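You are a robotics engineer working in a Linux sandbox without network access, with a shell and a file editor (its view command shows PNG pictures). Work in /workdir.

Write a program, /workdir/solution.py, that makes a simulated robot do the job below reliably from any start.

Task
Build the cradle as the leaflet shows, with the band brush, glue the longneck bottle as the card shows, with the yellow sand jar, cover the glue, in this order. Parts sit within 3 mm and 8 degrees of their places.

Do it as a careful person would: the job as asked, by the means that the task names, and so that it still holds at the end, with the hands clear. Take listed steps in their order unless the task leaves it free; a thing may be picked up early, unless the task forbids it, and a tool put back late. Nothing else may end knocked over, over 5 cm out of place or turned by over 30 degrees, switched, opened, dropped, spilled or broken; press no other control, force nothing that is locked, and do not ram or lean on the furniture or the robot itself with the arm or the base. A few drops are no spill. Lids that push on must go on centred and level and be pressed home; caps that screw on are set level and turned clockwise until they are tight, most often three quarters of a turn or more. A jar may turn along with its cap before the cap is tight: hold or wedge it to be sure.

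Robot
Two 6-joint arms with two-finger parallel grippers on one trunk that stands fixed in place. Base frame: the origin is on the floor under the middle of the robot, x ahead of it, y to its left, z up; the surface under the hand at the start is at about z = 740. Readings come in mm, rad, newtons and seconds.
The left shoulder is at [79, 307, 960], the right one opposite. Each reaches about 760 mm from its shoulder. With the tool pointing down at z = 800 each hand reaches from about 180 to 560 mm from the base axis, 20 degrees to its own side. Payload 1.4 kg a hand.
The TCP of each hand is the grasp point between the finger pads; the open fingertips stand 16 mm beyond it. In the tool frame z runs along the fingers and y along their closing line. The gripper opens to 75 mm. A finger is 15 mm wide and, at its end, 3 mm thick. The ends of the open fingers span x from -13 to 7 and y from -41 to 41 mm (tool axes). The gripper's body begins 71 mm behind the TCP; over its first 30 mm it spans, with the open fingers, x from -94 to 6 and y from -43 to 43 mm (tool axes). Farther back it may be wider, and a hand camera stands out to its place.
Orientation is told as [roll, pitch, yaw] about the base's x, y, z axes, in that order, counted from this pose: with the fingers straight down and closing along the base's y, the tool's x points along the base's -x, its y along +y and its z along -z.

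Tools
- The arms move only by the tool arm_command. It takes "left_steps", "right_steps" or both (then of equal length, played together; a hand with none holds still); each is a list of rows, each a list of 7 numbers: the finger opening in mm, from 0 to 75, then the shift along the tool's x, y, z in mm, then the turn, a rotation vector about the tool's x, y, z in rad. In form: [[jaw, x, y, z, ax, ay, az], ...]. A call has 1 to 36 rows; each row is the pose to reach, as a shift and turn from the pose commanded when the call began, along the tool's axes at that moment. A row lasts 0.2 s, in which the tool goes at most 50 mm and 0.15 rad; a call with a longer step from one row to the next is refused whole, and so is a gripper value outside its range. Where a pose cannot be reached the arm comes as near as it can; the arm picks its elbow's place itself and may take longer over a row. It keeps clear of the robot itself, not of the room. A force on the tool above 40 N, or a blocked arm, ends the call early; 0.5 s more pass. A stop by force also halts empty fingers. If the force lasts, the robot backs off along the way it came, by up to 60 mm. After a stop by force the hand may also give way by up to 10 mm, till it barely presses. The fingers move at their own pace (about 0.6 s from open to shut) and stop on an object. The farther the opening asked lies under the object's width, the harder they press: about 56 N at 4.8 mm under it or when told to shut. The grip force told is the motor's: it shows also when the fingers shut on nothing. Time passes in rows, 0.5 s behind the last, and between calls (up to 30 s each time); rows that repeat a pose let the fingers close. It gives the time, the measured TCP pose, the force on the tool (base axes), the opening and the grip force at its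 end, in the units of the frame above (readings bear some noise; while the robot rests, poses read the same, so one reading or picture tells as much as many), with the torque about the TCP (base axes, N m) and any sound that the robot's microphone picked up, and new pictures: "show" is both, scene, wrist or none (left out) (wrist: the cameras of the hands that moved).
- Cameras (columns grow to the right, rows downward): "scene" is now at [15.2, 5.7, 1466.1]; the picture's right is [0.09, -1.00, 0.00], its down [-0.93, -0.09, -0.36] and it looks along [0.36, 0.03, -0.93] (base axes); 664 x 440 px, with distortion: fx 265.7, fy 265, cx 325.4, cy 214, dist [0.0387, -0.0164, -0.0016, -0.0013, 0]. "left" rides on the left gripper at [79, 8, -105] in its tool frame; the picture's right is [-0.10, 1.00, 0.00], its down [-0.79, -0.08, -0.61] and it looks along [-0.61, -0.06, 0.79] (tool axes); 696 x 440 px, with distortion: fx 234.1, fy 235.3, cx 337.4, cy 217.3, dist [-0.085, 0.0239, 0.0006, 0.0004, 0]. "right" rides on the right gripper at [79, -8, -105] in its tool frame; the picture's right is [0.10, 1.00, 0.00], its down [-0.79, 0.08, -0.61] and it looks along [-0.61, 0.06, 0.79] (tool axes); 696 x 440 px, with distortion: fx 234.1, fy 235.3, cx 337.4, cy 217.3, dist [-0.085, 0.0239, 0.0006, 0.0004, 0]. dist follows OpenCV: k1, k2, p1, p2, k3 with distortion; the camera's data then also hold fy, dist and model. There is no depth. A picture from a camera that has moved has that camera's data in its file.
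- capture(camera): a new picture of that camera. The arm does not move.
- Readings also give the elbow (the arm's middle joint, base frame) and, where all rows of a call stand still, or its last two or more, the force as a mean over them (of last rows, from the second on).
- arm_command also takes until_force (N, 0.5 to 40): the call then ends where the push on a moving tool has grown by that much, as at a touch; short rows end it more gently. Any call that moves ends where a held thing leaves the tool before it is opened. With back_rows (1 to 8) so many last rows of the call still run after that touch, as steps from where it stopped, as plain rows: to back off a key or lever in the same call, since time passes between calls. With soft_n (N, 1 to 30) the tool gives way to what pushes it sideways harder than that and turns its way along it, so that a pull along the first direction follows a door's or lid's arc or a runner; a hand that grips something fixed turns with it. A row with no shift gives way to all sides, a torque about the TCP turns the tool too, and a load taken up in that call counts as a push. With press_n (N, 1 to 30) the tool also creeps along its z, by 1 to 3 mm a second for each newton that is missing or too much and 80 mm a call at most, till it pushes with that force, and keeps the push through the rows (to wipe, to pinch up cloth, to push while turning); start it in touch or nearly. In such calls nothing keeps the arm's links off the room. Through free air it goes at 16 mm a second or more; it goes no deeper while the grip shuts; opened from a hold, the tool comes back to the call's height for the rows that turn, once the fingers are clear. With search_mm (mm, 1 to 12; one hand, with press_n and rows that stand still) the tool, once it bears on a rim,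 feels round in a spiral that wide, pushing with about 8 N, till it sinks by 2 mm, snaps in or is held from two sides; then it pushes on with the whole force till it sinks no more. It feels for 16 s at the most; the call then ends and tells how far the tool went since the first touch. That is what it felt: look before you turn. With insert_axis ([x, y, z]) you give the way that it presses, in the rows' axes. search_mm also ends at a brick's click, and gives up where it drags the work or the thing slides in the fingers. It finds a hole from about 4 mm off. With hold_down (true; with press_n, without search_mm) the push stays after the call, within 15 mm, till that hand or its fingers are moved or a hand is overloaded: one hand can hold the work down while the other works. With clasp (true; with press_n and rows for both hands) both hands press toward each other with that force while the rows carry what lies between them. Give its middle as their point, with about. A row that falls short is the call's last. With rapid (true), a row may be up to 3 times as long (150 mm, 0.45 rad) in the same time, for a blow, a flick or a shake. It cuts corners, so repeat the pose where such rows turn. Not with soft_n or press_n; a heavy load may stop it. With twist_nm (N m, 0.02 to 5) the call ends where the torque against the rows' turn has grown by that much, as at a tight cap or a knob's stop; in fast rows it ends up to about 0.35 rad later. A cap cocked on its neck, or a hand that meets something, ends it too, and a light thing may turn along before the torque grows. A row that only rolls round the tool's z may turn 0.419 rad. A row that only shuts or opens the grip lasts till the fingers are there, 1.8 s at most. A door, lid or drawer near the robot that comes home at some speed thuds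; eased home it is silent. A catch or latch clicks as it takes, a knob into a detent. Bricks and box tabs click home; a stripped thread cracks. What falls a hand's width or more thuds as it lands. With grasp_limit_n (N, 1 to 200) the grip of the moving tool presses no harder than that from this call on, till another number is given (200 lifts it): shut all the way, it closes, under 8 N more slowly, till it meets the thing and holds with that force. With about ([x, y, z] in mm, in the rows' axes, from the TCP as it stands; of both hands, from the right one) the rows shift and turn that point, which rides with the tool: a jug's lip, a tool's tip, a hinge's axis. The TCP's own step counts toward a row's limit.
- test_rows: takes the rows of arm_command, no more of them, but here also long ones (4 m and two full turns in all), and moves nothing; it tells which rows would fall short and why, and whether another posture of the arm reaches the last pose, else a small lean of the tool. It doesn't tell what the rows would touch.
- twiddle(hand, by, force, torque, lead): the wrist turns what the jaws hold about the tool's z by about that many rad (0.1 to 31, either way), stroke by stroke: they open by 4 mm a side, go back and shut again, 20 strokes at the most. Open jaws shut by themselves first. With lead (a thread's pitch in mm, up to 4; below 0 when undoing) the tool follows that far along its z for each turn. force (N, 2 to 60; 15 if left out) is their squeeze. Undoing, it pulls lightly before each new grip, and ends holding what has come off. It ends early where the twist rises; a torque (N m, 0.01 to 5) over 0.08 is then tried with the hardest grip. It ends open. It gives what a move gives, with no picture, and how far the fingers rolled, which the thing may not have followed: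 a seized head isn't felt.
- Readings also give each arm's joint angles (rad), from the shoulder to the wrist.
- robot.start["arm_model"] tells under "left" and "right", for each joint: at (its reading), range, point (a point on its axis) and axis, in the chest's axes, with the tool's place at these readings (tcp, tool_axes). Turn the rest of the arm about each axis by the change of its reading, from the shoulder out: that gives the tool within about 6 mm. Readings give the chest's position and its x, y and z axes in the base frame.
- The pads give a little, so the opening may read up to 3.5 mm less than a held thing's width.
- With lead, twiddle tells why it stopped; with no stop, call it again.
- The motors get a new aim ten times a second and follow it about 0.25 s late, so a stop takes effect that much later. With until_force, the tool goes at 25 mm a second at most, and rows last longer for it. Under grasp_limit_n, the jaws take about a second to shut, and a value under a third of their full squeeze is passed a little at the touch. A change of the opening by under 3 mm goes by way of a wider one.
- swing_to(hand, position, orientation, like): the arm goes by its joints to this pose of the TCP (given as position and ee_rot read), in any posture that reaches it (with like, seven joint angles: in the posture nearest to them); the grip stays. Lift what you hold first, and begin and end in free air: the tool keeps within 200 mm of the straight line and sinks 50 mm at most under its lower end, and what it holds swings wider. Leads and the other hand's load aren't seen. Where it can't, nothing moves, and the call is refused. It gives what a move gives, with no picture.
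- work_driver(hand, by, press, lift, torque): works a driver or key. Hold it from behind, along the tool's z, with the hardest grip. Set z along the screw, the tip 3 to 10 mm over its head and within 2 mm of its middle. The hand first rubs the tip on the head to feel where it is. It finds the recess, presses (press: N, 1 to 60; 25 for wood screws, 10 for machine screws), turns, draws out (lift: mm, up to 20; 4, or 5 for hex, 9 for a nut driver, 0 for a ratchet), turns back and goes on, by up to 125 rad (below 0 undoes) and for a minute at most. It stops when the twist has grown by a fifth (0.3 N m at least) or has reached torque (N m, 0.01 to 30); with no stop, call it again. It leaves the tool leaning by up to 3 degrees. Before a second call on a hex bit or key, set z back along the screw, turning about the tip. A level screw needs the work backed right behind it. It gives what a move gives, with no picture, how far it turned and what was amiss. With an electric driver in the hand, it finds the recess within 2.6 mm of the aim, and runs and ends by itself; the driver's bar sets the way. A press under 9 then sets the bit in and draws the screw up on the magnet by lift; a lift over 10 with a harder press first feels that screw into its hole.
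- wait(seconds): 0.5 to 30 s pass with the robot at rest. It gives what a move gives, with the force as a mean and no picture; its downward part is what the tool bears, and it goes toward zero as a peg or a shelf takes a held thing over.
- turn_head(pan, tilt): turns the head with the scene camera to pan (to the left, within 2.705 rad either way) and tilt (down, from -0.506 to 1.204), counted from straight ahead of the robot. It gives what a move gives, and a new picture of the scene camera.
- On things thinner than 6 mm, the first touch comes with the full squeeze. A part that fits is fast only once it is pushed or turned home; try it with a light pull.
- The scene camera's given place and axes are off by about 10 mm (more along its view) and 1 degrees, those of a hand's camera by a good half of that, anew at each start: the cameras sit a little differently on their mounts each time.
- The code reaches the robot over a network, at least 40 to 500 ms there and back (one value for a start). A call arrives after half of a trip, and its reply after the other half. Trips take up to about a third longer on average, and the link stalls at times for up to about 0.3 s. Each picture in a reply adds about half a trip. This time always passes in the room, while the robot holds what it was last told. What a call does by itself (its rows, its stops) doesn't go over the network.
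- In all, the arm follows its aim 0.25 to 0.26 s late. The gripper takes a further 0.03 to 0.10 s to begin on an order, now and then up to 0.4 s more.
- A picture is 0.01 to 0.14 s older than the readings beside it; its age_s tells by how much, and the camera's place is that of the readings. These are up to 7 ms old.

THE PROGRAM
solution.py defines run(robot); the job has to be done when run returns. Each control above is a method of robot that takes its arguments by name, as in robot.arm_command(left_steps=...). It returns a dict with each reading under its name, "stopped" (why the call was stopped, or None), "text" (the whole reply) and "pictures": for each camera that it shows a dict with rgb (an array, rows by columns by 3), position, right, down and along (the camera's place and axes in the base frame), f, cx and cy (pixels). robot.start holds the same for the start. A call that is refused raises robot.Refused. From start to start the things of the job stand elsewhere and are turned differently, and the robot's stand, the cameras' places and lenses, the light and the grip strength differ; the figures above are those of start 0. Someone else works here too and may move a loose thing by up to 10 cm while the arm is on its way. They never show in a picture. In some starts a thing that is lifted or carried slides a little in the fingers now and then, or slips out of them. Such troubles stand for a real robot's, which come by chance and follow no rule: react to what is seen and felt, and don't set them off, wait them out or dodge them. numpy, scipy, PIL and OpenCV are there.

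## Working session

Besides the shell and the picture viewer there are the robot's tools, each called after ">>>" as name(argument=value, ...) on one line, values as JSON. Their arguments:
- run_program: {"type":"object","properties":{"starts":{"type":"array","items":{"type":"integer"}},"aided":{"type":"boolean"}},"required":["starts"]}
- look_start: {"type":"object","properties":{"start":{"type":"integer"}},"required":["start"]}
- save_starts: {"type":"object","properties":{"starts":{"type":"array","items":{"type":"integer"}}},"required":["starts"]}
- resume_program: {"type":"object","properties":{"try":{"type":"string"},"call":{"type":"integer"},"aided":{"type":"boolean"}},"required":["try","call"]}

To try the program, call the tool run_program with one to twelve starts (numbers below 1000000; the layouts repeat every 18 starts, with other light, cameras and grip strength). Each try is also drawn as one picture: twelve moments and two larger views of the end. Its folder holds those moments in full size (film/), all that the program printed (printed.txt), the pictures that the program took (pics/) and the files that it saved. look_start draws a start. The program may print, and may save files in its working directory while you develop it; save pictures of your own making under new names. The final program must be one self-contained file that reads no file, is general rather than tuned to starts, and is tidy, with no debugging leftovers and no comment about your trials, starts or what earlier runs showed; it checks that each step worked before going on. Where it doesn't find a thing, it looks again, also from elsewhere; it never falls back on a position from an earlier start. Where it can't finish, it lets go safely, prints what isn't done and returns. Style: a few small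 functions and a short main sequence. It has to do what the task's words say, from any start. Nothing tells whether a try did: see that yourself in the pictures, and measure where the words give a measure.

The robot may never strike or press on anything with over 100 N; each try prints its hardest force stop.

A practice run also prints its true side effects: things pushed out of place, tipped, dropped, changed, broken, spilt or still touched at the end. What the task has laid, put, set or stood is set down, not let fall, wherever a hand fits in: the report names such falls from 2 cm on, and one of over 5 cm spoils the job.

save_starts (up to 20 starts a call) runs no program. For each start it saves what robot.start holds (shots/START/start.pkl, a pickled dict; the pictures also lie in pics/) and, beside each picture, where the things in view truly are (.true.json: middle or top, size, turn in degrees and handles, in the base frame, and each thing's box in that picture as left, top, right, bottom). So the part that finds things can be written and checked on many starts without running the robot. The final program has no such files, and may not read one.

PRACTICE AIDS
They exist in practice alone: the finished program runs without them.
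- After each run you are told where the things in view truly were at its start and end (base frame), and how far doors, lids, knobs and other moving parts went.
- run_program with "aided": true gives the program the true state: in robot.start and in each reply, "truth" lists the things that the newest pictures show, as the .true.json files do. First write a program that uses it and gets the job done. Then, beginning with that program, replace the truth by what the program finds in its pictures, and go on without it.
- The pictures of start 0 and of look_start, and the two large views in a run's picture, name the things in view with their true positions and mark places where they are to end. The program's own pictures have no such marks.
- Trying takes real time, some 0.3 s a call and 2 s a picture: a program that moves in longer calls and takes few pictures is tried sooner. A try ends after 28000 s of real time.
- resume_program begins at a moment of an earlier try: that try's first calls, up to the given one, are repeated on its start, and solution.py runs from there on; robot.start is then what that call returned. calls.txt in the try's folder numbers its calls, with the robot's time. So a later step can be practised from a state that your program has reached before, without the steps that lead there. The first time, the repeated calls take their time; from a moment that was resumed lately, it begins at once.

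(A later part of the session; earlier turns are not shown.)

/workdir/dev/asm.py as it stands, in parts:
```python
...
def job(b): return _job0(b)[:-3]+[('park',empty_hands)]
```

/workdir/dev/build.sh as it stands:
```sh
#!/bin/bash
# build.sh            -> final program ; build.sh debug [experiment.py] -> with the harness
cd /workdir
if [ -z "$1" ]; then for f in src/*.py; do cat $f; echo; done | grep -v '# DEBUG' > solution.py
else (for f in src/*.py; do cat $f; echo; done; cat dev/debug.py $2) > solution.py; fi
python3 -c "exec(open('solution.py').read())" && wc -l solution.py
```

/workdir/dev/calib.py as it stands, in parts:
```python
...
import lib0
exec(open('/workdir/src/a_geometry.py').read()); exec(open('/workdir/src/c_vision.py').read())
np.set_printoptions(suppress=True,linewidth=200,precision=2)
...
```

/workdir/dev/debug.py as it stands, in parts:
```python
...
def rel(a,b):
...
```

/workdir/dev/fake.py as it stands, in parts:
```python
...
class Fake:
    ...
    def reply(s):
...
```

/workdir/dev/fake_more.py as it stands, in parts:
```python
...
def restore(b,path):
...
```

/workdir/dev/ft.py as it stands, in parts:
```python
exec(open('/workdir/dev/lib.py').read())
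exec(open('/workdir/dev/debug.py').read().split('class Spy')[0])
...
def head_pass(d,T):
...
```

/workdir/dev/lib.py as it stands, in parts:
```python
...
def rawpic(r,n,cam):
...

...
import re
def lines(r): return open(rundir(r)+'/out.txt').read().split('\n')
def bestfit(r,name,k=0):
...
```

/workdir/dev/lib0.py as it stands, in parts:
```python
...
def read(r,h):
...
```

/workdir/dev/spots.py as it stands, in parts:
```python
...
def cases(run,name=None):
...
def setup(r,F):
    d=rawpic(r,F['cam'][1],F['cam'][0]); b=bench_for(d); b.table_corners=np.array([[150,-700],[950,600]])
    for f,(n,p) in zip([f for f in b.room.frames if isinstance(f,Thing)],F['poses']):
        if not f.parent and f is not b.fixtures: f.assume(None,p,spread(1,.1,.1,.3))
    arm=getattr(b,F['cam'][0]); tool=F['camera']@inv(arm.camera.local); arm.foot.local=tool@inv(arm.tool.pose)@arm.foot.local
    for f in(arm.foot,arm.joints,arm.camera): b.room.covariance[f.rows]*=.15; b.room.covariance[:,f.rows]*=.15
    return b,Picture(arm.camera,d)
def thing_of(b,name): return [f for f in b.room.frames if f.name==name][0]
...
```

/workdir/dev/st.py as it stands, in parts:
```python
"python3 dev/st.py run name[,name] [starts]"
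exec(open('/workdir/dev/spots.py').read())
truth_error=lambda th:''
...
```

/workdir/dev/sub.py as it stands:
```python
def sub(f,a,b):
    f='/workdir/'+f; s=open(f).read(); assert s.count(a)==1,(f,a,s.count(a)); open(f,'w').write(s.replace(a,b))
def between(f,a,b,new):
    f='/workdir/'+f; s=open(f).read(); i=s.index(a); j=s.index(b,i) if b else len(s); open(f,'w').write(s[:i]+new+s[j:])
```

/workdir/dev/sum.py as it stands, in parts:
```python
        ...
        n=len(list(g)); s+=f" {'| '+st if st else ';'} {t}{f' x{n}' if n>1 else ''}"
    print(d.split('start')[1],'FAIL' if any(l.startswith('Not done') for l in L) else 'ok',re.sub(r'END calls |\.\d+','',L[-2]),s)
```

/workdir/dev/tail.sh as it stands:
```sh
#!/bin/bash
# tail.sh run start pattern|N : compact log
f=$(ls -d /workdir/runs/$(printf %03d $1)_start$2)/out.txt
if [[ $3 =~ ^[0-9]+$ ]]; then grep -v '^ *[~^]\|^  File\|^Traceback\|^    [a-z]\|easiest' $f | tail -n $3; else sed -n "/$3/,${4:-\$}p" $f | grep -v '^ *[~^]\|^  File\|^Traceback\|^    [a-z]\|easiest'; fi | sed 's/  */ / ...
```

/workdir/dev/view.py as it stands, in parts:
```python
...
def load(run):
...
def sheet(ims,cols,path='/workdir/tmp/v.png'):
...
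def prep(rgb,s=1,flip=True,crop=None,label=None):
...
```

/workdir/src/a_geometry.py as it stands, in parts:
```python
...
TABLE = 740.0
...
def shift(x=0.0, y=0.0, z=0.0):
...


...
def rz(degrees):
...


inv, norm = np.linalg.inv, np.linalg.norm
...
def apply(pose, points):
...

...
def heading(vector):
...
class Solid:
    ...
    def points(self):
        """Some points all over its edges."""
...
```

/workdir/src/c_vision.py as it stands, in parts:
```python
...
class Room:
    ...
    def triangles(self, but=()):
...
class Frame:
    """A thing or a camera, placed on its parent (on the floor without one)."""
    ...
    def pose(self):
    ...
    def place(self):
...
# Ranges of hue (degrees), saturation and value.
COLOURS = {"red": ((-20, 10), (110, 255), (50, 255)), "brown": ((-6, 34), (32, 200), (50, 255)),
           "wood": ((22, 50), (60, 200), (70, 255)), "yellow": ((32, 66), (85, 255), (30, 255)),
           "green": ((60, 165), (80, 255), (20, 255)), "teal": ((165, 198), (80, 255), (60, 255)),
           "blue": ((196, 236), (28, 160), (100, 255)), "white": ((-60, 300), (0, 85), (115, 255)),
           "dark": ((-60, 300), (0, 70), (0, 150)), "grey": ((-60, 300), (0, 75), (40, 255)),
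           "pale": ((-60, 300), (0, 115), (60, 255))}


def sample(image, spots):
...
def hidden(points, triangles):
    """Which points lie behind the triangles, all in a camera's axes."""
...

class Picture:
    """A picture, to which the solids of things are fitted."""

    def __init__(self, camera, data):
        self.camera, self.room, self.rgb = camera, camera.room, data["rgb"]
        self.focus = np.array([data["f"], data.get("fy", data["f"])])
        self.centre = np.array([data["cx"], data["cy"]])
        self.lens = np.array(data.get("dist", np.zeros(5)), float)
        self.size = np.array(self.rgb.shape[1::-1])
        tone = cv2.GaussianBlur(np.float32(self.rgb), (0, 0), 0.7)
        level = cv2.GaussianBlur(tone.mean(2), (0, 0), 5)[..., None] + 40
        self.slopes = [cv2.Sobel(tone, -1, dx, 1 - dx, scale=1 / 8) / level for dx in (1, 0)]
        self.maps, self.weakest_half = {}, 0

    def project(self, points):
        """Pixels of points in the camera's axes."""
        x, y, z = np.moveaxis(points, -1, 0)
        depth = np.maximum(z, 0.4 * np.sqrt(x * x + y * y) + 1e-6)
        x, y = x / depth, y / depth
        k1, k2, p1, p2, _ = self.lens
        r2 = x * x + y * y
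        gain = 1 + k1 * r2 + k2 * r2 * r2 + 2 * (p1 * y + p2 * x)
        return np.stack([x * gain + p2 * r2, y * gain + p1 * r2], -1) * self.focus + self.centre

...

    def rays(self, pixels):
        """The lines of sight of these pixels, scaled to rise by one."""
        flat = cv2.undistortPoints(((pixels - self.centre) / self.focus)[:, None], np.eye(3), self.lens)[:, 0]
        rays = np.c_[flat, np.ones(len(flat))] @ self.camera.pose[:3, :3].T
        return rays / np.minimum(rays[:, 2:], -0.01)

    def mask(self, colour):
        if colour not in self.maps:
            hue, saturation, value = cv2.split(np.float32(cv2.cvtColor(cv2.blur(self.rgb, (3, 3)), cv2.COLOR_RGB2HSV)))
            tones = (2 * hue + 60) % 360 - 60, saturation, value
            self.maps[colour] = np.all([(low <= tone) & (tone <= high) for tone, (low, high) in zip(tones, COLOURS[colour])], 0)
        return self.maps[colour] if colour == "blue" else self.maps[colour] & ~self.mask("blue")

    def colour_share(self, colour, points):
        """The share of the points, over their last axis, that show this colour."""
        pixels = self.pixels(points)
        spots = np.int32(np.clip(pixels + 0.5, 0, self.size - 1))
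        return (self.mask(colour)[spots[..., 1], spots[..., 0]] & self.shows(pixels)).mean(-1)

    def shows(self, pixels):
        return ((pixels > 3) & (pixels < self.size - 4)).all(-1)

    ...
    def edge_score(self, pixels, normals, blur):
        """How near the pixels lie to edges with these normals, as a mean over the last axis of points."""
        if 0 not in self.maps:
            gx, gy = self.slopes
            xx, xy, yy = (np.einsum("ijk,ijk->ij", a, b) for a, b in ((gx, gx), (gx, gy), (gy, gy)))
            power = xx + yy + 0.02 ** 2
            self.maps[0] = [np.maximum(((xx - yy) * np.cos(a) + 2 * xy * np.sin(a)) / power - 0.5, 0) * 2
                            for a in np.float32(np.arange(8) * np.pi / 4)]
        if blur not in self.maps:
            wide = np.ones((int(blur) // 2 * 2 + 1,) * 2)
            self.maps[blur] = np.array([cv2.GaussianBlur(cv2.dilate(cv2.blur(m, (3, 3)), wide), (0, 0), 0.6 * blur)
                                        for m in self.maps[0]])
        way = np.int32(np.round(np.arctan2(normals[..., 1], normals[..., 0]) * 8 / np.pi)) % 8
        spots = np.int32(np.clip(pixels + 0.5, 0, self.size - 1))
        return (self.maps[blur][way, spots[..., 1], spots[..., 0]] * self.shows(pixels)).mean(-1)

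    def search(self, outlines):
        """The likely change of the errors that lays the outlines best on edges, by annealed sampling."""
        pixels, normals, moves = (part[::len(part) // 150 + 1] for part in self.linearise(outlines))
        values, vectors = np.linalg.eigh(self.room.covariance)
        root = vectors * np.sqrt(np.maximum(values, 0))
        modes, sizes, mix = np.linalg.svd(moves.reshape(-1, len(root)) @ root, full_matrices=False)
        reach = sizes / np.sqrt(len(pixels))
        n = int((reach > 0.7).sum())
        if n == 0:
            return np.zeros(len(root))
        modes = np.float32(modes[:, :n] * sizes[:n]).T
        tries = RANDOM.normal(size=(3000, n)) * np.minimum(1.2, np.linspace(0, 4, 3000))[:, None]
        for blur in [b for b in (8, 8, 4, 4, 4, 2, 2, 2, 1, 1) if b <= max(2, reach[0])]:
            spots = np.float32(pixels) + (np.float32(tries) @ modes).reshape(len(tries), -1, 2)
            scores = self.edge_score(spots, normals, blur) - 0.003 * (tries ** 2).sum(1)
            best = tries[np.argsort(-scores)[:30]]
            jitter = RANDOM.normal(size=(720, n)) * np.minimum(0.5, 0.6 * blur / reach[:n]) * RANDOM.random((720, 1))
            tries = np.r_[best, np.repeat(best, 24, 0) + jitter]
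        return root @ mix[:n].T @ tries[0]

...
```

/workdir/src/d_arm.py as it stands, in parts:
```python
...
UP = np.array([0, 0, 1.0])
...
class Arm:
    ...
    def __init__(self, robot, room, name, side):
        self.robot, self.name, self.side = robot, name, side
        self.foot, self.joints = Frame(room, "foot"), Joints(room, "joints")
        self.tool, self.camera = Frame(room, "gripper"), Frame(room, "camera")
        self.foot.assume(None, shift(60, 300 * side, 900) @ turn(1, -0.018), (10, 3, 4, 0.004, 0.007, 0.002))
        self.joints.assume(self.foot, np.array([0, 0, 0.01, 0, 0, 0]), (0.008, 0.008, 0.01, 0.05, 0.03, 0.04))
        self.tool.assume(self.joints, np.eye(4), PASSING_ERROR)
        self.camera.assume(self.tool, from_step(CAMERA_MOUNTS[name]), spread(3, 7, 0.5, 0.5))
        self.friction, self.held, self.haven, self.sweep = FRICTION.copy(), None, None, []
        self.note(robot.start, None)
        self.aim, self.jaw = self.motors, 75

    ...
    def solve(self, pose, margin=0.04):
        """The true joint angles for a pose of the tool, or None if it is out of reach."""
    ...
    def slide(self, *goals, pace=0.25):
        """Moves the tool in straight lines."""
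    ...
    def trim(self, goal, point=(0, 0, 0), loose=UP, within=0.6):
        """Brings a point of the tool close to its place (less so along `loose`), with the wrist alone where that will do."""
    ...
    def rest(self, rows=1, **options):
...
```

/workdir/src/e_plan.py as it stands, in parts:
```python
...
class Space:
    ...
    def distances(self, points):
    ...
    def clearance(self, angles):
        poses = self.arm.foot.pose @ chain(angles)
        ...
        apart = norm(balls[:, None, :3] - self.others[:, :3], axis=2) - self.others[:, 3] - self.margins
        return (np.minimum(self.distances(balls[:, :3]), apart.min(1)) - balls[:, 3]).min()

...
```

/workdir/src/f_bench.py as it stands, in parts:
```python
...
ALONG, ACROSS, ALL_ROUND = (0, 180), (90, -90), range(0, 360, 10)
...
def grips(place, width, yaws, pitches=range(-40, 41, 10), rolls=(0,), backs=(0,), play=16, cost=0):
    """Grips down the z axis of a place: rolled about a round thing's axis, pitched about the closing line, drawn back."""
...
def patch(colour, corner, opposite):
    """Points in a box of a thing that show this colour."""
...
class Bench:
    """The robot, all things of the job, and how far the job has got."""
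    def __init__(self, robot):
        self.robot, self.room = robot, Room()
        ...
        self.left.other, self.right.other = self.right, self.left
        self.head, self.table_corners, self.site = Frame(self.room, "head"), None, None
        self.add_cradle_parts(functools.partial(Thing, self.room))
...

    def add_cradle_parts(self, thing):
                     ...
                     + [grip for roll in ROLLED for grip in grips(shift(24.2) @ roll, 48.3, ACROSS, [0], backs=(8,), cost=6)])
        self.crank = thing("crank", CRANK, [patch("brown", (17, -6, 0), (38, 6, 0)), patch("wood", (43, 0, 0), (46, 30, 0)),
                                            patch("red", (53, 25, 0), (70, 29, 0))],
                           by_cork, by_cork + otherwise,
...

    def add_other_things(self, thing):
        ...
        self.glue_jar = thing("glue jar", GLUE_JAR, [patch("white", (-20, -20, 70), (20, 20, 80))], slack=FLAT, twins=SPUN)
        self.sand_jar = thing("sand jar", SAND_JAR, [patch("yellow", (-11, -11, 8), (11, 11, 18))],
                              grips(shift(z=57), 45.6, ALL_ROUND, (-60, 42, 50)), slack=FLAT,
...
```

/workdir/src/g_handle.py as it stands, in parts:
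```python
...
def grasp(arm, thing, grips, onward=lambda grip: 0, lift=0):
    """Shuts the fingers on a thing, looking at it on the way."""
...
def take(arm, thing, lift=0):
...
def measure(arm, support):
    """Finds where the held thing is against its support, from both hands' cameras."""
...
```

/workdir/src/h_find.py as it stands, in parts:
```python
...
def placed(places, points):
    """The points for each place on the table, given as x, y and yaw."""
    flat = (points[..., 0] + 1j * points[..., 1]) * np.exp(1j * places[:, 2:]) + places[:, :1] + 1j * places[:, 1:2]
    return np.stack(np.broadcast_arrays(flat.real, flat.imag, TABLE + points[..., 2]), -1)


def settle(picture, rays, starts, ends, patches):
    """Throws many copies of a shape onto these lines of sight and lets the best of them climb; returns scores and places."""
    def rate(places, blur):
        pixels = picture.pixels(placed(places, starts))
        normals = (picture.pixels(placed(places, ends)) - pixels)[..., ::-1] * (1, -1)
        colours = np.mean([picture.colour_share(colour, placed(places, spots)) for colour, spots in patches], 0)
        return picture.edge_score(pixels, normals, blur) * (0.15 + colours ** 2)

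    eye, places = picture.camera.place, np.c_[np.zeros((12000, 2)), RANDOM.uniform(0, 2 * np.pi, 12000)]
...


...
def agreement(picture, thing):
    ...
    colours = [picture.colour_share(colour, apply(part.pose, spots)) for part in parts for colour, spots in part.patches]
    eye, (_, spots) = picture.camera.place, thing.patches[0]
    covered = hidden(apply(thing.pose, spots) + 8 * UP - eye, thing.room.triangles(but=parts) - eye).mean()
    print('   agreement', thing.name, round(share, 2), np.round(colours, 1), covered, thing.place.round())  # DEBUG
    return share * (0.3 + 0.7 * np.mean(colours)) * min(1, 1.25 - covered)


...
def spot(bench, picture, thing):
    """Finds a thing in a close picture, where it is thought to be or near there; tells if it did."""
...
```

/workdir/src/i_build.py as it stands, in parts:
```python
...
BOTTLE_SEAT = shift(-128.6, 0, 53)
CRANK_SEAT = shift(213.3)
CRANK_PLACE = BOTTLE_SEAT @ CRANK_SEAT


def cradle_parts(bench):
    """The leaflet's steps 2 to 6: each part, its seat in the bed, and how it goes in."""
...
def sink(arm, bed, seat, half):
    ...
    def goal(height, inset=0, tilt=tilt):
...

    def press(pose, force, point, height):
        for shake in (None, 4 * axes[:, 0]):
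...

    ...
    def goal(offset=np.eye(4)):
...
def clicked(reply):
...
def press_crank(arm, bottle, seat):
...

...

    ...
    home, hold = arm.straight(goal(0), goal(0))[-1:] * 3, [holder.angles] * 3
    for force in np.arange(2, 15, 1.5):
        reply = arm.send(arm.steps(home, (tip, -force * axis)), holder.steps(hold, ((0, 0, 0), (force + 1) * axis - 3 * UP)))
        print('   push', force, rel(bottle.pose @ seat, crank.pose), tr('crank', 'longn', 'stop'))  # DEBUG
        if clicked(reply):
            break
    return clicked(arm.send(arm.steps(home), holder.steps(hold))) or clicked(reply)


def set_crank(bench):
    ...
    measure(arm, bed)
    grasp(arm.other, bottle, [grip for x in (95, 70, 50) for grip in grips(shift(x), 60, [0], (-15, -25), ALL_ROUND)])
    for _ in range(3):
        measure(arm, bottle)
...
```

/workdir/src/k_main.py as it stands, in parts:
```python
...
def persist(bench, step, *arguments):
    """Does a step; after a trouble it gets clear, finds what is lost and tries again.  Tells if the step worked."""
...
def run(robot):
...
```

```bash
cd /workdir; cat > tmp/ed.py <<'E'
exec(open('dev/sub.py').read())
f='src/c_vision.py'
sub(f,'''class Picture:
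    """A picture, to which the solids of things are fitted."""
''','''class Camera(Frame):
    """A camera; its colour cast is told from the blue table top in its first picture."""

    gains = None

    def true_colours(self, rgb):
        if self.gains is None:
            tones = np.float32(rgb[rgb.min(2) > 60])
            blueness = tones[:, 2] / tones[:, 0]
            table = np.median(tones[blueness >= np.percentile(blueness, 88)], 0)
            self.gains = np.clip(TABLE_COLOUR * table[1] / table, 0.9, 1.1) * np.clip(160 / table[1], 0.8, 1.3) ** 0.5
        return cv2.convertScaleAbs(rgb * self.gains)


class Picture:
    """A picture, to which the solids of things are fitted."""
''')
sub(f,'''           "pale": ((-60, 300), (0, 115), (60, 255))}
''','''           "pale": ((-60, 300), (0, 115), (60, 255))}
TABLE_COLOUR = np.array([0.875, 1, 1.135])
''')
sub(f,'''        self.focus = np.array([data["f"], data.get("fy", data["f"])])
        self.centre = np.array([data["cx"], data["cy"]])
''','''        self.focus = np.float32([data["f"], data.get("fy", data["f"])])
        self.centre = np.float32([data["cx"], data["cy"]])
''')
sub(f,'''        self.maps, self.weakest_half = {}, 0
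''','''        self.hsv = cv2.cvtColor(camera.true_colours(cv2.blur(self.rgb, (3, 3))), cv2.COLOR_RGB2HSV)
        self.maps, self.weakest_half = {}, 0
''')
sub(f,"cv2.split(np.float32(cv2.cvtColor(cv2.blur(self.rgb, (3, 3)), cv2.COLOR_RGB2HSV)))","cv2.split(np.float32(self.hsv))")
between(f,'        x, y, z = np.moveaxis(points, -1, 0)','    def rays','''        x, y, z = np.moveaxis(points, -1, 0).copy()
        depth = np.maximum(z, 0.4 * np.sqrt(x * x + y * y) + 1e-6)
        x, y = x / depth, y / depth
        (k1, k2, p1, p2, _), (fx, fy), (cx, cy) = self.lens.tolist(), self.focus, self.centre
        r2 = x * x + y * y
        gain = 1 + k1 * r2 + k2 * r2 * r2 + 2 * (p1 * y + p2 * x)
        return np.stack([(x * gain + p2 * r2) * fx + cx, (y * gain + p1 * r2) * fy + cy], -1)

    def pixels(self, points):
        return self.project(apply(inv(self.camera.pose).astype(points.dtype), points))

    def index(self, pixels):
        """Where pixels lie in a flattened map of the picture; those outside fall on its blank border."""
        columns, rows = (np.int32(np.clip(pixels[..., axis] + 0.5, 0, int(self.size[axis]) - 1)) for axis in (0, 1))
        return rows * int(self.size[0]) + columns

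''')
between(f,'        pixels = self.pixels(points)\n        spots','    def shows','''        return (self.mask(colour) & self.inside).take(self.index(self.pixels(points))).mean(-1)

''')
sub(f,'''        self.size = np.array(self.rgb.shape[1::-1])
''','''        self.size = np.array(self.rgb.shape[1::-1])
        self.inside = np.pad(np.ones(self.size[::-1] - 8, bool), 4)
''')
between(f,'            self.maps[blur] = np.array(','    def search','''            self.maps[blur] = self.inside * [cv2.GaussianBlur(cv2.dilate(cv2.blur(m, (3, 3)), wide), (0, 0), 0.6 * blur)
                                             for m in self.maps[0]]
        way = np.int32(np.arctan2(normals[..., 1], normals[..., 0]) * (8 / np.pi) + 8.5) & 7
        return self.maps[blur].take(way * self.inside.size + self.index(pixels)).mean(-1)

''')
f='src/h_find.py'
between(f,'    flat = (points[..., 0] + 1j','def settle','''    (x, y, z), (ahead, left, yaw) = np.float32(np.moveaxis(points, -1, 0)), np.float32(places.T[..., None])
    cos, sin = np.cos(yaw), np.sin(yaw)
    return np.stack(np.broadcast_arrays(ahead + cos * x - sin * y, left + sin * x + cos * y, TABLE + z), -1)


''')
sub(f,'''    def rate(places, blur):
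        pixels = picture.pixels(placed(places, starts))
        normals = (picture.pixels(placed(places, ends)) - pixels)[..., ::-1] * (1, -1)
''','''    def rate(places, blur):
        if len(places) > 800:
            return np.concatenate([rate(half, blur) for half in np.array_split(places, 2)])
        pixels = picture.pixels(placed(places, starts))
        normals = (picture.pixels(placed(places, ends)) - pixels) @ np.float32([[0, -1], [1, 0]])
''')
sub(f,'''    eye, (_, spots) = picture.camera.place, thing.patches[0]
    covered = hidden(apply(thing.pose, spots) + 8 * UP - eye, thing.room.triangles(but=parts) - eye).mean()
    print('   agreement', thing.name, round(share, 2), np.round(colours, 1), covered, thing.place.round())  # DEBUG
    return share * (0.3 + 0.7 * np.mean(colours)) * min(1, 1.25 - covered)
''','''    eye, points = picture.camera.place, apply(thing.pose, thing.solid.points) + 8 * UP
    in_view = (picture.shows(picture.pixels(points)) & ~hidden(points - eye, thing.room.triangles(but=parts) - eye)).mean()
    print('   agreement', thing.name, round(share, 2), np.round(colours, 1), round(in_view, 2), thing.place.round())  # DEBUG
    return share * (0.3 + 0.7 * np.mean(colours)) * min(1, in_view / 0.8) ** 2
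''')
sub('src/d_arm.py','Frame(room, "camera")','Camera(room, "camera")')
sub('src/f_bench.py','Frame(self.room, "head")','Camera(self.room, "head")')
sub('dev/spots.py','    return b,Picture(arm.camera,d)','''    n=[x['n'] for x in load(r) if x['args'].get('show') and x.get('hand')==arm.name][0]; arm.camera.true_colours(cv2.blur(np.ascontiguousarray(rawpic(r,n,arm.name)['rgb']),(3,3)))
    return b,Picture(arm.camera,d)''')
E
python3 tmp/ed.py;  cat > tmp/q.py <<'E'
exec(open('dev/spots.py').read())
truth_error=lambda th:''
import cProfile,pstats
def main():
  for r,nm,F,T,l in cases(30,'pan'):
    if r=='30:134':
        b,p=setup(r,F); spot(b,p,b.pan)
  for s in(134,137,141,138,130):
    r=f'30:{s}'; x=[x for x in load(r) if x['call']=='turn_head'][0]; print(r[3:],end=' ')
    b,p,things=head_pass(rawpic(r,x['n'],'scene'),x['truth'])
cProfile.run('main()','/tmp/prof'); pstats.Stats('/tmp/prof').sort_stats('tottime').print_stats(12)
E
OMP_NUM_THREADS=1 python3 tmp/q.py | grep -v '^$' | cut -c1-250 | sed 's/.nix.*site-packages//' | tail -32
```

```text
   agreement pan 0.21 [0.8] 0.72 [ 443. -375.  730.]
   agreement pan 0.25 [0.9] 0.47 [ 485. -381.  745.]
   agreement pan 0.43 [0.8] 0.47 [ 485. -388.  758.]
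   agreement pan 0.77 [0.8] 0.58 [ 483. -390.  775.]
   agreement pan 0.0 [1.] 0.83 [ 467. -389.  780.]
   agreement pan 0.52 [0.7] 0.58 [ 484. -391.  778.]
   agreement pan 0.57 [0.7] 0.58 [ 483. -394.  779.]
   spot pan 0.35 [ 431. -364.  740.] 
134 [224, -749, 904, 493] | le [624,-155,2] 80/51 | ca [637,-528,5] 92 | be (24,0) 83/47 | pa (29,0) 55/17 | bo (22,-1) 53/38 | gl 19 69 | sa 22 38 | cr (23,-88) 47/28 | pa 22 69/56
137 [288, -556, 965, 679] | le [685,144,-7] 82/47 | ca [740,-304,4] 84 | be (15,0) 81/53 | pa (15,0) 49/21 | bo [547,-248,-90] 52/31 | gl 8 71 | sa 1 33 | cr (22,-18) 38/37 | pa 11 68/56
141 [305, -707, 1008, 554] | le [736,-63,5] 64/49 | ca [804,-436,0] 84 | be (21,-1) 56/48 | pa (24,-3) 48/25 | bo (17,0) 42/26 | gl 8 62 | sa 13 49 | cr (549,-99) 26/25 | pa 22 64/64
138 [301, -580, 976, 640] | le [710,48,1] 91/49 | ca [731,-303,-26] 90 | be (15,0) 73/46 | pa (23,0) 57/23 | bo [556,-270,-89] 54 | gl 10 64 | sa 12 53 | cr (14,-74) 34/28 | pa 20 60
130 [179, -643, 857, 599] | le [574,94,-1] 84/53 | ca [664,-253,-19] 88 | be (22,1) 60/49 | pa (25,1) 55/19 | bo (22,-1) 44/33 | gl 10 69 | sa 386  | cr (18,-90) 40/27 | pa 18 77/56
Wed Dec 23 12:05:24 2026    /tmp/prof
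         4981329 function calls (4948506 primitive calls) in 35.044 seconds
   Ordered by: internal time
   List reduced from 497 to 12 due to restriction <12>
   ncalls  tottime  percall  cumtime  percall filename:lineno(function)
    27469    6.794    0.000    6.798    0.000 <string>:71(apply)
    24701    5.136    0.000    7.288    0.000 <string>:389(project)
    24170    3.712    0.000    5.997    0.000 <string>:1289(placed)
      521    2.860    0.005    3.097    0.006 <string>:346(hidden)
    49947    1.798    0.000    1.852    0.000 /numpy/_core/shape_base.py:380(stack)
    18875    1.519    0.000    1.519    0.000 {method 'take' of 'numpy.ndarray' objects}
27103/13554    0.853    0.000    0.909    0.000 <string>:413(mask)
    56607    0.846    0.000    1.302    0.000 <string>:404(<genexpr>)
 9928/680    0.811    0.000   28.200    0.041 <string>:1298(rate)
     5368    0.807    0.000    3.508    0.001 <string>:459(edge_score)
    48591    0.748    0.000    0.748    0.000 {method 'reduce' of 'numpy.ufunc' objects}
    24789    0.738    0.000    0.738    0.000 {method 'copy' of 'numpy.ndarray' objects}
```

```bash
cd /workdir; cat > tmp/ed.py <<'E'
exec(open('dev/sub.py').read())
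f='src/c_vision.py'
sub(f,'np.moveaxis(points, -1, 0).copy()','points.T')
sub(f,'np.stack([(x * gain + p2 * r2) * fx + cx, (y * gain + p1 * r2) * fy + cy], -1)','np.array([(x * gain + p2 * r2) * fx + cx, (y * gain + p1 * r2) * fy + cy]).T')
sub(f,'''        return self.project(apply(inv(self.camera.pose).astype(points.dtype), points))''','''        pose = self.camera.pose.astype(points.dtype)
        return self.project(np.tensordot(pose[:3, :3].T, (points - pose[:3, 3]).T, 1).T)''')
between(f,'    def mask(self','    def colour_share','''    def mask(self, colour):
        if colour not in self.maps:
            hue, saturation, value = cv2.split(np.float32(self.hsv))
            tones = (2 * hue + 60) % 360 - 60, saturation, value
            within = np.all([(low <= tone) & (tone <= high) for tone, (low, high) in zip(tones, COLOURS[colour])], 0)
            self.maps[colour] = within & self.inside & (colour == "blue" or ~self.mask("blue"))
        return self.maps[colour]

''')
sub(f,'(self.mask(colour) & self.inside).take','self.mask(colour).take')
f='src/h_find.py'
between(f,'    (x, y, z), (ahead','def settle','''    (x, y, z), (ahead, left, yaw) = np.atleast_3d(np.float32(points).T), np.array(places.T, np.float32, order="C")
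    cos, sin = np.cos(yaw), np.sin(yaw)
    return np.array(np.broadcast_arrays(ahead + cos * x - sin * y, left + sin * x + cos * y, TABLE + z)).T


''')
sub(f,' @ np.float32([[0, -1], [1, 0]])','[..., ::-1] * np.float32([1, -1])')
E
python3 tmp/ed.py;  cat > tmp/q.py <<'E'
exec(open('dev/spots.py').read())
ims=[]
for s in(130,137,129,134,141,135):
    r=f'30:{s}'; x=[x for x in load(r) if x['call']=='turn_head'][0]; print(r[3:],end=' ')
    b,p,things=head_pass(rawpic(r,x['n'],'scene'),x['truth']); T={t['name']:np.array(t['centre']) for t in x['truth']}; off=(b.bed.place-T['cradle bed'])*(1,1,0)
    n,c=('yellow sand jar','yellow') if s not in(141,135) else ('crank cork','brown'); u,v=np.int32(p.pixels(T[n]+off)); crop=[u-24,v-24,u+24,v+24]
    ims+=[prep(p.rgb,5,False,crop,s),prep(np.uint8(np.dstack([p.mask('red'),p.mask(c),p.mask('wood')]))*255,5,False,crop)]
sheet(ims,6); print(time.process_time())
E
OMP_NUM_THREADS=1 python3 tmp/q.py | sed 's/\[[-0-9, ]*\] *//g'
```

```text
130 | le 85/50 | ca 88 | be (21,2) 69/44 | pa (26,1) 53/19 | bo (22,0) 56/37 | gl 9 69 | sa 386  | cr (18,-89) 41/25 | pa 18 77/59
137 | le 83/46 | ca 84 | be (13,0) 82/53 | pa (13,0) 50/22 | bo 44/28 | gl 8 71 | sa 30 30 | cr (23,-21) 37/36 | pa 11 67
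129 | le 82/47 | ca 84 | be (12,1) 59/42 | pa (13,0) 54/23 | bo (8,-3) 51/30 | gl 13 68 | sa 10 51 | cr (9,-82) 40/22 | pa 9 67/56
134 | le 72/49 | ca 92 | be (26,1) 73/50 | pa (28,-1) 55/28 | bo (23,0) 43/31 | gl 18 68 | sa 25 37 | cr (21,-89) 46/28 | pa 21 69/56
141 | le 64/45 | ca 84 | be (17,0) 73/53 | pa (24,-1) 52/24 | bo (12,-3) 50/26 | gl 7 62 | sa 13 41 | cr (437,104) 26/24 | pa 21 64
135 | le 67/53 | ca 85 | be (11,0) 73/52 | pa (12,0) 48/27 | bo 45/31 | gl 4 68 | sa 7 55 | cr (8,-88) 37/27 | pa 18 67
21.332256394
```

View /workdir/tmp/v.png

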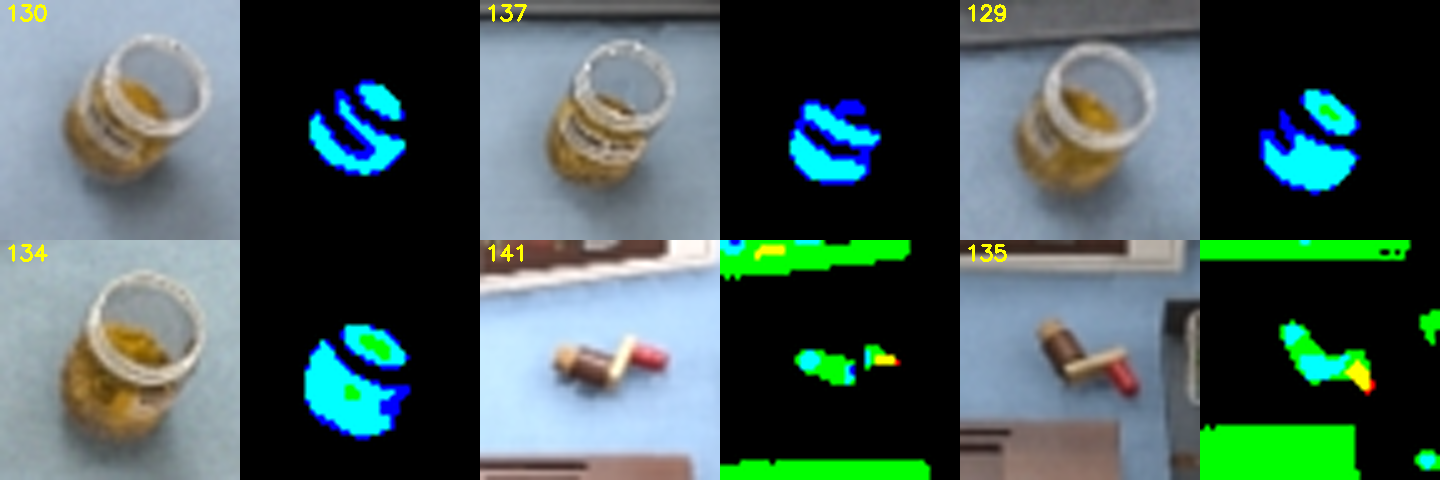

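```bash
cd /workdir; cat > tmp/ed.py <<'E'
exec(open('dev/sub.py').read())
f='src/f_bench.py'
sub(f,'patch("yellow", (-11, -11, 8), (11, 11, 18))','patch("yellow", (-15, -15, 0), (15, 15, 10))')
sub(f,'''[patch("brown", (17, -6, 0), (38, 6, 0)), patch("wood", (43, 0, 0), (46, 30, 0)),
                                            patch("red", (53, 25, 0), (70, 29, 0))],''','''[patch("red", (53, 25, 0), (70, 29, 0)), patch("wood", (43, 0, 0), (46, 30, 0)),
                                            patch("brown", (17, -6, 0), (38, 6, 0))],''')
f='src/c_vision.py'
sub(f,'"red": ((-20, 10), (110, 255), (50, 255))','"red": ((-25, 8), (95, 255), (50, 255))')
sub(f,'"wood": ((22, 50), (60, 200)','"wood": ((22, 50), (45, 200)')
sub(f,'"yellow": ((32, 66), (85, 255)','"yellow": ((32, 66), (80, 255)')
f='src/e_plan.py'
sub(f,'''        return (np.minimum(self.distances(balls[:, :3]), apart.min(1)) - balls[:, 3]).min()''','''        over_shoulder = norm((poses[4] - poses[0])[:2, 3]) - 95
        return min(over_shoulder, (np.minimum(self.distances(balls[:, :3]), apart.min(1)) - balls[:, 3]).min())''')
f='src/i_build.py'
between(f,'    def press(pose, force','def lay','''    def press(pose, forces, point, height):
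        for force, shake in zip(forces, (None, 4 * axes[:, 0], 4 * axes[:, 0])):
            arm.press(pose, apply(thing.local, (0, 0, 0)), axes @ force, shake)
            print('   press', height, apply(inv(bed.pose @ seat) @ thing.pose, point) - point, rel(bed.pose @ seat, thing.pose))  # DEBUG
            if apply(inv(bed.pose @ seat) @ thing.pose, point)[2] < height:
                break

    arm.slide(goal(17, 5))
    measure(arm, bed)
    arm.trim(goal(14, 5), apply(thing.local, corner))
    print('   trim', rel(goal(14, 5) @ thing.local, thing.pose))  # DEBUG
    press(goal(4, 5), [-1.5 * UP] * 2, corner, 7)
    press(goal(3, -1), [push * way - 1.5 * UP for push in (1.5, 2.3, 3.5)], -corner, 8.5)
    press(goal(0, 0, np.eye(4)), [push * way - 2.5 * UP for push in (0.5, 0.5, 2)], np.zeros(3), 2)


''')
E
python3 tmp/ed.py; OMP_NUM_THREADS=1 python3 tmp/q.py | sed 's/.*| gl/gl/';  dev/tail.sh 30 135 '===== set_part pan' '/===== set_part end/' | grep -v '^ fit' | head -30; dev/tail.sh 30 135 '===== set_part pan' '/trim/' | grep pan | cut -c1-90
```

```text
gl 9 69 | sa 14 27 | cr (18,-90) 41/20 | pa 18 76/57
gl 10 71 | sa 7 30 | cr (0,-86) 38/38 | pa 11 67
gl 12 68 | sa 10 46 | cr (11,-83) 40/28 | pa 9 68/56
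gl 18 68 | sa 21 57 | cr (21,-89) 44/18 | pa 22 69/53
gl 8 62 | sa 16 52 | cr (14,-86) 28/28 | pa 22 64/59
gl 5 69 | sa 5 56 | cr (8,-88) 40/31 | pa 18 67
22.97782397
===== set_part pan [193] cpu 101
 trim [-0.08 0.4 2.85 -0.07 0.21 -0.01]
 press 7 [-2.49 0 6.13] [-1.9 -0.19 10.17 -1.97 4.18 0.49]
 press 8.5 [6.82 5.25 13.8 ] [6.39 5.38 10.05 -2.09 3.45 0.36]
 press 8.5 [6.9 4.97 13.56] [6.81 4.89 9.91 -2.16 3.13 -0.02]
 press 2 [7.26 -1.48 7.87] [7.26 -1.48 7.87 -0.45 -1.09 1.31]
 press 2 [6.03 -3.87 7.37] [6.03 -3.87 7.37 -1.13 -1.87 0.31]
Trouble: the pan did not go home
 at ['set_part:1563'] call 221
 trim [-0.6 -0.54 3.3 -0.69 0.23 -0.16]
 press 7 [-3.16 -1.45 3.41] [-2.78 -1.49 7.84 -2.16 4.58 0.22]
 press 8.5 [1.84 -0.96 15.07] [1.81 -1.24 9.49 -3.46 4.53 -0.2 ]
 press 8.5 [2.57 -1.04 15.72] [2.63 -1.4 9.96 -3.55 4.7 -0.32]
 press 2 [2.95 -1.12 5.89] [2.95 -1.12 5.89 -0.4 -0.33 0.2 ]
 press 2 [1.89 -1.21 5.71] [1.89 -1.21 5.71 -0.18 -0.56 -0.15]
Trouble: the pan did not go home
 at ['set_part:1563'] call 242
 trim [0.44 -0.29 0.36 -0.38 -0.08 0.02]
 press 7 [-5.48 -1.45 4.26] [-5.61 -1.16 8.95 -2.08 5.18 -0.38]
 press 8.5 [0.78 -1 15.42] [0.99 -1.46 9.55 -3.52 4.93 -0.51]
 press 8.5 [1.24 -0.6 15.04] [1.5 -1.06 9.37 -3.42 4.73 -0.55]
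 press 2 [1.37 -1.13 9.9 ] [1.37 -1.13 9.9 -0.39 -0.63 -0.08]
 press 2 [1.15 -1.01 9.8 ] [1.15 -1.01 9.8 -0.41 -0.46 0.17]
Trouble: the pan did not go home
 at ['set_part:1563'] call 264
 agreement pan 0.95 [1.] [507 241 733.]
 agreement pan 0.85 [1.] [506 241 733.]
 agreement pan 0.6 [1.] [493 241 737.]
 spot pan 0.94 [507 241 733.] [7.4 -4.6 7.2]
 trim [0.21 0.8 -1.27 0.21 -0.4 -0.14]
===== set_part pan [193] cpu 101
 fit206 [198] pan 1 0.74 [-2.2 2.3 2 0.7 -0.2 -0.1] T [11.6 -4.8 4.7]
 fit207 [198] pan 1 0.73 [0 0 0.1 0 0 0 ] T [11.6 -4.8 4.6]
 fit208 [198] pan 1 0.73 [-0.7 2.9 -1.1 0.8 0.9 -0.3] T [14.2 -4.1 5.7]
 fit209 [198] pan 1 0.92 [-0.9 3.5 -1.7 0.3 1 -0.1] T [14.9 -3.8 6.3]
 fit210 [200] pan 1 0.63 [-0.8 -2.6 2.8 0.5 -0.7 0.1] T [13.9 -3.9 5 ]
 fit211 [202] pan 1 0.67 [0.1 -0.7 2.4 0.2 -0.7 -0.2] T [13.6 -4.2 4.2]
 fit214 [211] pan 1 0.73 [0.4 -5.3 0.6 -1.6 1 -1.4] T [5 -3.5 0.9]
 fit215 [211] pan 1 0.60 [-0.1 0.2 0.5 -0.1 0 -0.1] T [5.1 -3.5 0.7]
 fit216 [211] pan 1 0.74 [0.5 -5.4 0.5 -1.6 1 -1.4] T [4.9 -3.4 0.9]
 fit217 [211] pan 1 0.61 [-0.1 0.2 0.5 -0.1 0 -0.1] T [5 -3.4 0.7]
 fit218 [211] pan 1 0.75 [0.1 0.2 1.9 -1.4 0.9 -0.1] T [10.1 -5.3 -0.5]
 fit219 [211] pan 1 0.50 [-1.7 -0.5 0.4 -0.1 -0.2 -0.6] T [10.4 -3.7 -1 ]
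 fit222 [214] pan 1 0.64 [0 -0.1 0.1 -0.1 0 -0.1] T [4.9 -2.9 0.6]
 fit223 [214] pan 1 0.54 [0 0 0.1 -0.1 0 0 ] T [5 -2.9 0.6]
 fit224 [214] pan 1 0.64 [0 -0.2 0.1 -0.1 0 -0.1] T [4.8 -2.9 0.6]
 fit225 [214] pan 1 0.54 [0 0 0.1 -0.1 0 0 ] T [4.9 -2.9 0.5]
 fit226 [214] pan 1 0.74 [0.3 4.7 1 -0.7 -0.7 0.5] T [9.3 -5.1 -0.2]
 fit227 [214] pan 1 0.51 [0.3 -0.7 0.1 0.8 -0.7 -0.4] T [8.6 -5 -0.4]
```

```bash
cd /workdir; cat > tmp/ed.py <<'E'
exec(open('dev/sub.py').read())
f='src/i_build.py'
sub(f,"for push in (1.5, 2.3, 3.5)], -corner, 8.5)","for push in (1.5, 2.3, 3.3)], np.zeros(3), 3.2 + 2.3 * way @ way)")
sub(f,'''    grasp(arm.other, bottle, [grip for x in (95, 70, 50) for grip in grips(shift(x), 60, [0], (-15, -25), ALL_ROUND)])
''','''    grasp(arm.other, bottle, BOTTLE_HOLDS)
''')
sub(f,'''CRANK_PLACE = BOTTLE_SEAT @ CRANK_SEAT
''','''CRANK_PLACE = BOTTLE_SEAT @ CRANK_SEAT
BOTTLE_HOLDS = [grip for x in (30, 45, 60, 75, 90) for lean in (15, 25, 35)
                for grip in grips(shift(x), 60, [0], [-lean], ALL_ROUND, cost=(x + 40 - 2 * lean) / 12)]
''')
sub(f,'np.arange(2, 15, 1.5)','np.arange(2, 13, 1.5)')
sub(f,'''        if clicked(reply):
            break
    return''','''        if clicked(reply) or reply["stopped"]:
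            break
    return''')
sub(f,'(force + 1) * axis - 3 * UP','min(force, 8) * axis - 3 * UP')
E
python3 tmp/ed.py; dev/tail.sh 30 126 '===== set_bed' | grep -v '^ fit\|try\|agreement' | head -24; dev/tail.sh 30 137 '===== set_bed' '/===== set_part/' | grep -v '^ fit\|try\|agreement'
```

```text
===== set_bed [29] cpu 42
 site [300 90.] 54 22.294113239710725 ['sand jar']
 spot sand jar 0.78 [262 -173 742.] [3.3 -3.6 -1.8]
Trouble: no room to turn the bed
 at ['set_bed:1901', 'move_bed:1489', 'bed_way:1469'] call 69
 spot bed 0.86 [344 109 756.] [1.8 -3.5 0 ]
 site [300 90.] 54 22.294113239710725 []
Trouble: no room to turn the bed
 at ['set_bed:1901', 'move_bed:1489', 'bed_way:1469'] call 93
 spot bed 0.84 [347 109 756.] [-0.9 -3.5 0 ]
 site [300 90.] 54 22.294113239710725 []
Trouble: the bed is not where it should be
 at ['set_bed:1901', 'move_bed:1487', 'fetch:1155', 'grasp:1087'] call 106
 spot bed 0.8 [428 112 756.] [1.8 -2.5 0 ]
 site [300 90.] 54 22.294113239710725 []
Trouble: no room to turn the bed
 at ['set_bed:1901', 'move_bed:1489', 'bed_way:1469'] call 129
 spot bed 0.79 [427 112 756.] [0.8 -3.3 0 ]
 site [300 90.] 54 22.294113239710725 []
Trouble: no room to turn the bed
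 at ['set_bed:1901', 'move_bed:1489', 'bed_way:1469'] call 153
 spot bed 0.77 [427 113 756.] [0.7 -5.3 0 ]
 site [300 90.] 54 22.294113239710725 []
Trouble: no room to turn the bed
===== set_bed [27] cpu 42
 site [430 20.] 58.00000000000001 30.939276588438844 []
 bed way 2
Trouble: a place is out of the right arm's reach
 at ['set_bed:1901', 'move_bed:1494', 'let_go:1110', 'slide:708', '<genexpr>:708', 'straight:702'] call 45
Trouble: a place is out of the right arm's reach
 at ['get_clear:1935', 'let_go:1110', 'slide:708', '<genexpr>:708', 'straight:702'] call 50
 spot bed 0.77 [431 8 756.] [5.7 -1.2 0 ]
 site [430 10.] 58.00000000000001 30.939276588438844 []
 bed way 0
===== set_part cheek [76] cpu 67
```

```bash
cd /workdir; cat > tmp/q.py <<'E'
exec(open('dev/lib.py').read())
L=load('30:126'); H=[x for x in L if x['call']=='turn_head']
sheet([prep(rawpic('30:126',x['n'],'scene')['rgb'],1.4,False,[60,40,600,300],x['n']) for x in (H[0],H[2],H[3],H[-1])],2)
last=None
for x in L:
    T={t['name']:t for t in x['truth']}; 
    if 'cradle bed' in T and x['n']>29:
        c=(T['cradle bed']['centre'],T['cradle bed']['yaw'])
        if last is None or norm(np.subtract(c[0],last[0]))>8 or abs(c[1]-last[1])>5: print(x['n'],x.get('hand'),x.get('caller',[''])[-4:],c); last=c
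E
python3 tmp/q.py
```

```text
30 left ['empty_hands', 'park', 'travel', 'follow'] ([345.0, 105.0, 748.0], -90.0)
105 right ['fetch', 'grasp', 'travel', 'follow'] ([353.0, 106.0, 748.0], -90.0)
106 right ['grasp', 'look', 'look', 'rest'] ([430.0, 109.0, 748.0], -109.0)
```

View /workdir/tmp/v.png

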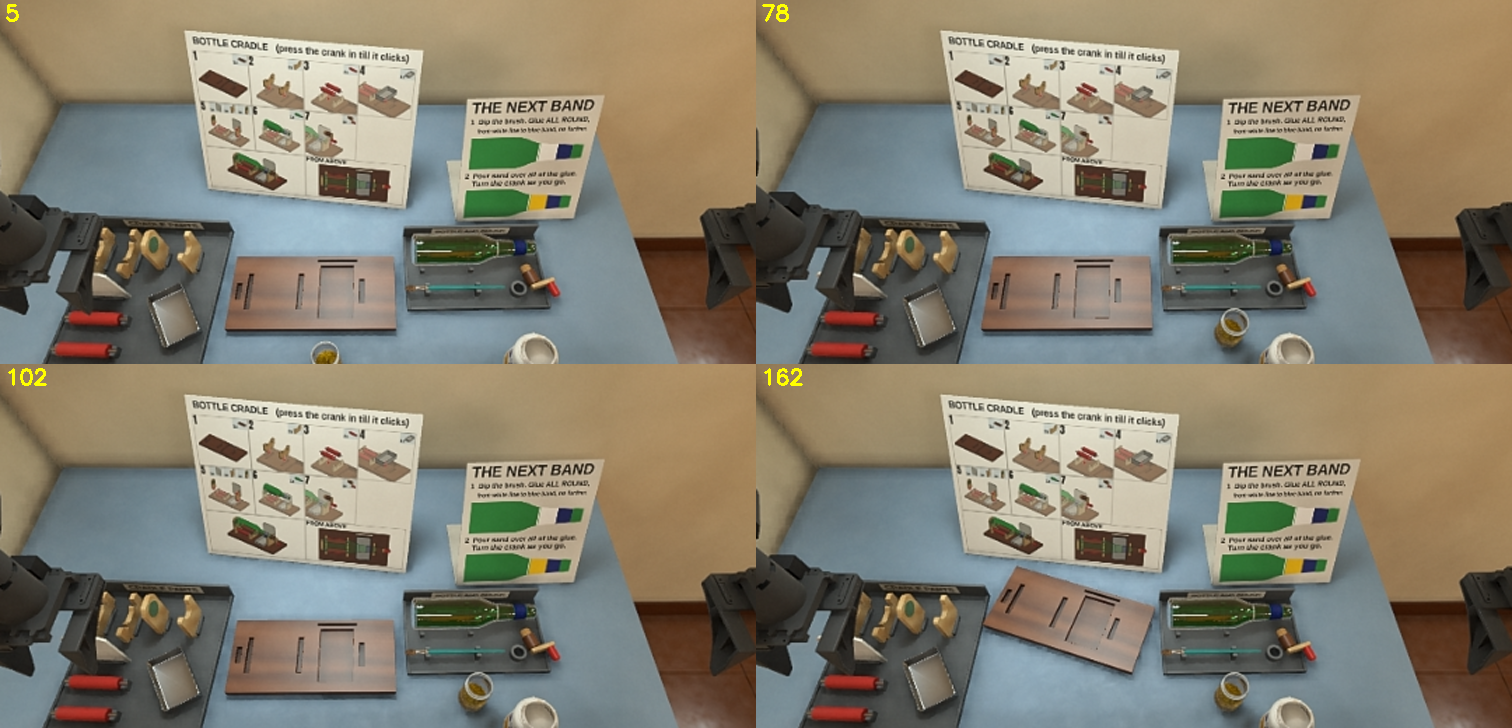

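```bash
cd /workdir; cat > dev/ck.py <<'E'
def experiment(robot):
    "CK=run:start:call  STEPS=n"
    r,s,n=os.environ['CK'].split(':'); d=f'/workdir/runs/{int(r):03d}_start{s}'
    b=Bench(robot); restore(b,f'{d}/ck_{n}.pkl'); TRUTH['now']=[]; SPY._r.truth=[]
    for a in b.arms: a.rest()
    k=[l.split('[')[1].split()[0] for l in open(d+'/out.txt') if l.startswith('=====')].index(n)
    if os.environ.get('PRE'): exec(os.environ['PRE'],dict(globals(),b=b))
    for st in job(b)[k:k+int(os.environ.get('STEPS',1))]:
        if not persist(b,*st[1:]): print('Not done'); break
E
cat > tmp/pm.py <<'E'
tb=sys.exc_info()[2]
while tb.tb_frame.f_code.co_name!='bed_way': tb=tb.tb_next
v=tb.tb_frame.f_locals; arm=v['arm']; print(arm.name,v['start'],v['goal'][:2,3],heading(v['goal'][:,0]))
G=inv(b.bed.pose)@arm.tool.pose@shift(z=45)
for sh in np.linspace(0,1,11):
    x,y,yaw=v['start']+sh*np.r_[v['goal'][:2,3]-v['start'][:2],v['turns']]
    print(round(yaw),arm.solve(shift(x,y,760)@rz(yaw)@G,-9),[round(v['space'].distances(apply(shift(x,y,756+l)@rz(yaw),v['rim'])).min()) for l in(4,20,36)])
for f in b.room.frames:
    if isinstance(f,Thing) and not f.parent: print(f.name,f.place.round(),round(heading(f.pose[:,0])),end='; ')
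sys.stdout.flush()
E
dev/build.sh debug dev/ck.py; OMP_NUM_THREADS=1 PM=tmp/pm.py CK=30:126:29 python3 dev/fake.py 0 | grep -v '^  fit\|try' | tail -24
```

```text
2123 solution.py
  easiest grip the sand jar 4.19
  easiest come near the sand jar -31.82
  easiest grip the sand jar 4.19
  easiest put the sand jar down 1.32
  easiest see the sand jar 1.39
  easiest turn the bed 3.5
  easiest pick the bed up 3.5
  easiest grip the bed 3.5
  easiest come near the bed -31.35
  easiest grip the bed 3.5
Trouble: no room to turn the bed
right [345.65 105.81 -90.19] [310.  60.] 38.0
-90 [ 0.93  1.14 -0.65 -0.59 -0.13 -0.93] [4, 20, 22]
-77 [ 0.94  1.11 -0.59 -0.65 -0.1  -0.71] [4, 13, 15]
-65 [ 0.94  1.08 -0.52 -0.7  -0.07 -0.49] [0, 3, 8]
-52 [ 0.95  1.05 -0.46 -0.75 -0.03 -0.28] [-1, 10, 18]
-39 [ 0.96  1.02 -0.4  -0.78  0.   -0.07] [4, 11, 14]
-26 [ 0.97  0.99 -0.34 -0.81  0.04  0.14] [4, 6, 6]
-13 [ 0.97  0.96 -0.29 -0.83  0.08  0.36] [4, 7, 7]
0 [ 0.98  0.93 -0.24 -0.84  0.11  0.57] [4, 15, 15]
12 [ 0.99  0.9  -0.18 -0.83  0.14  0.79] [0, 0, 0]
25 [ 0.99  0.88 -0.14 -0.83  0.17  1.01] [-8, -8, -8]
38 [ 0.99  0.85 -0.09 -0.81  0.18  1.24] [-8, -8, -8]
bed [345. 105. 756.] -90; pan [295. 347. 738.] 120; crank [ 392. -289.  755.] -162; glue jar [ 210. -256.  740.] -80; sand jar [ 260. -180.  740.] -70; parts tray [338. 414. 740.] -93; bottle tray [ 390. -199.  740.] -89; leaflet [559. 139. 740.] -7; card [ 507. -291.  740.] 2; fixtures [0. 0. 0.] 0; 
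```

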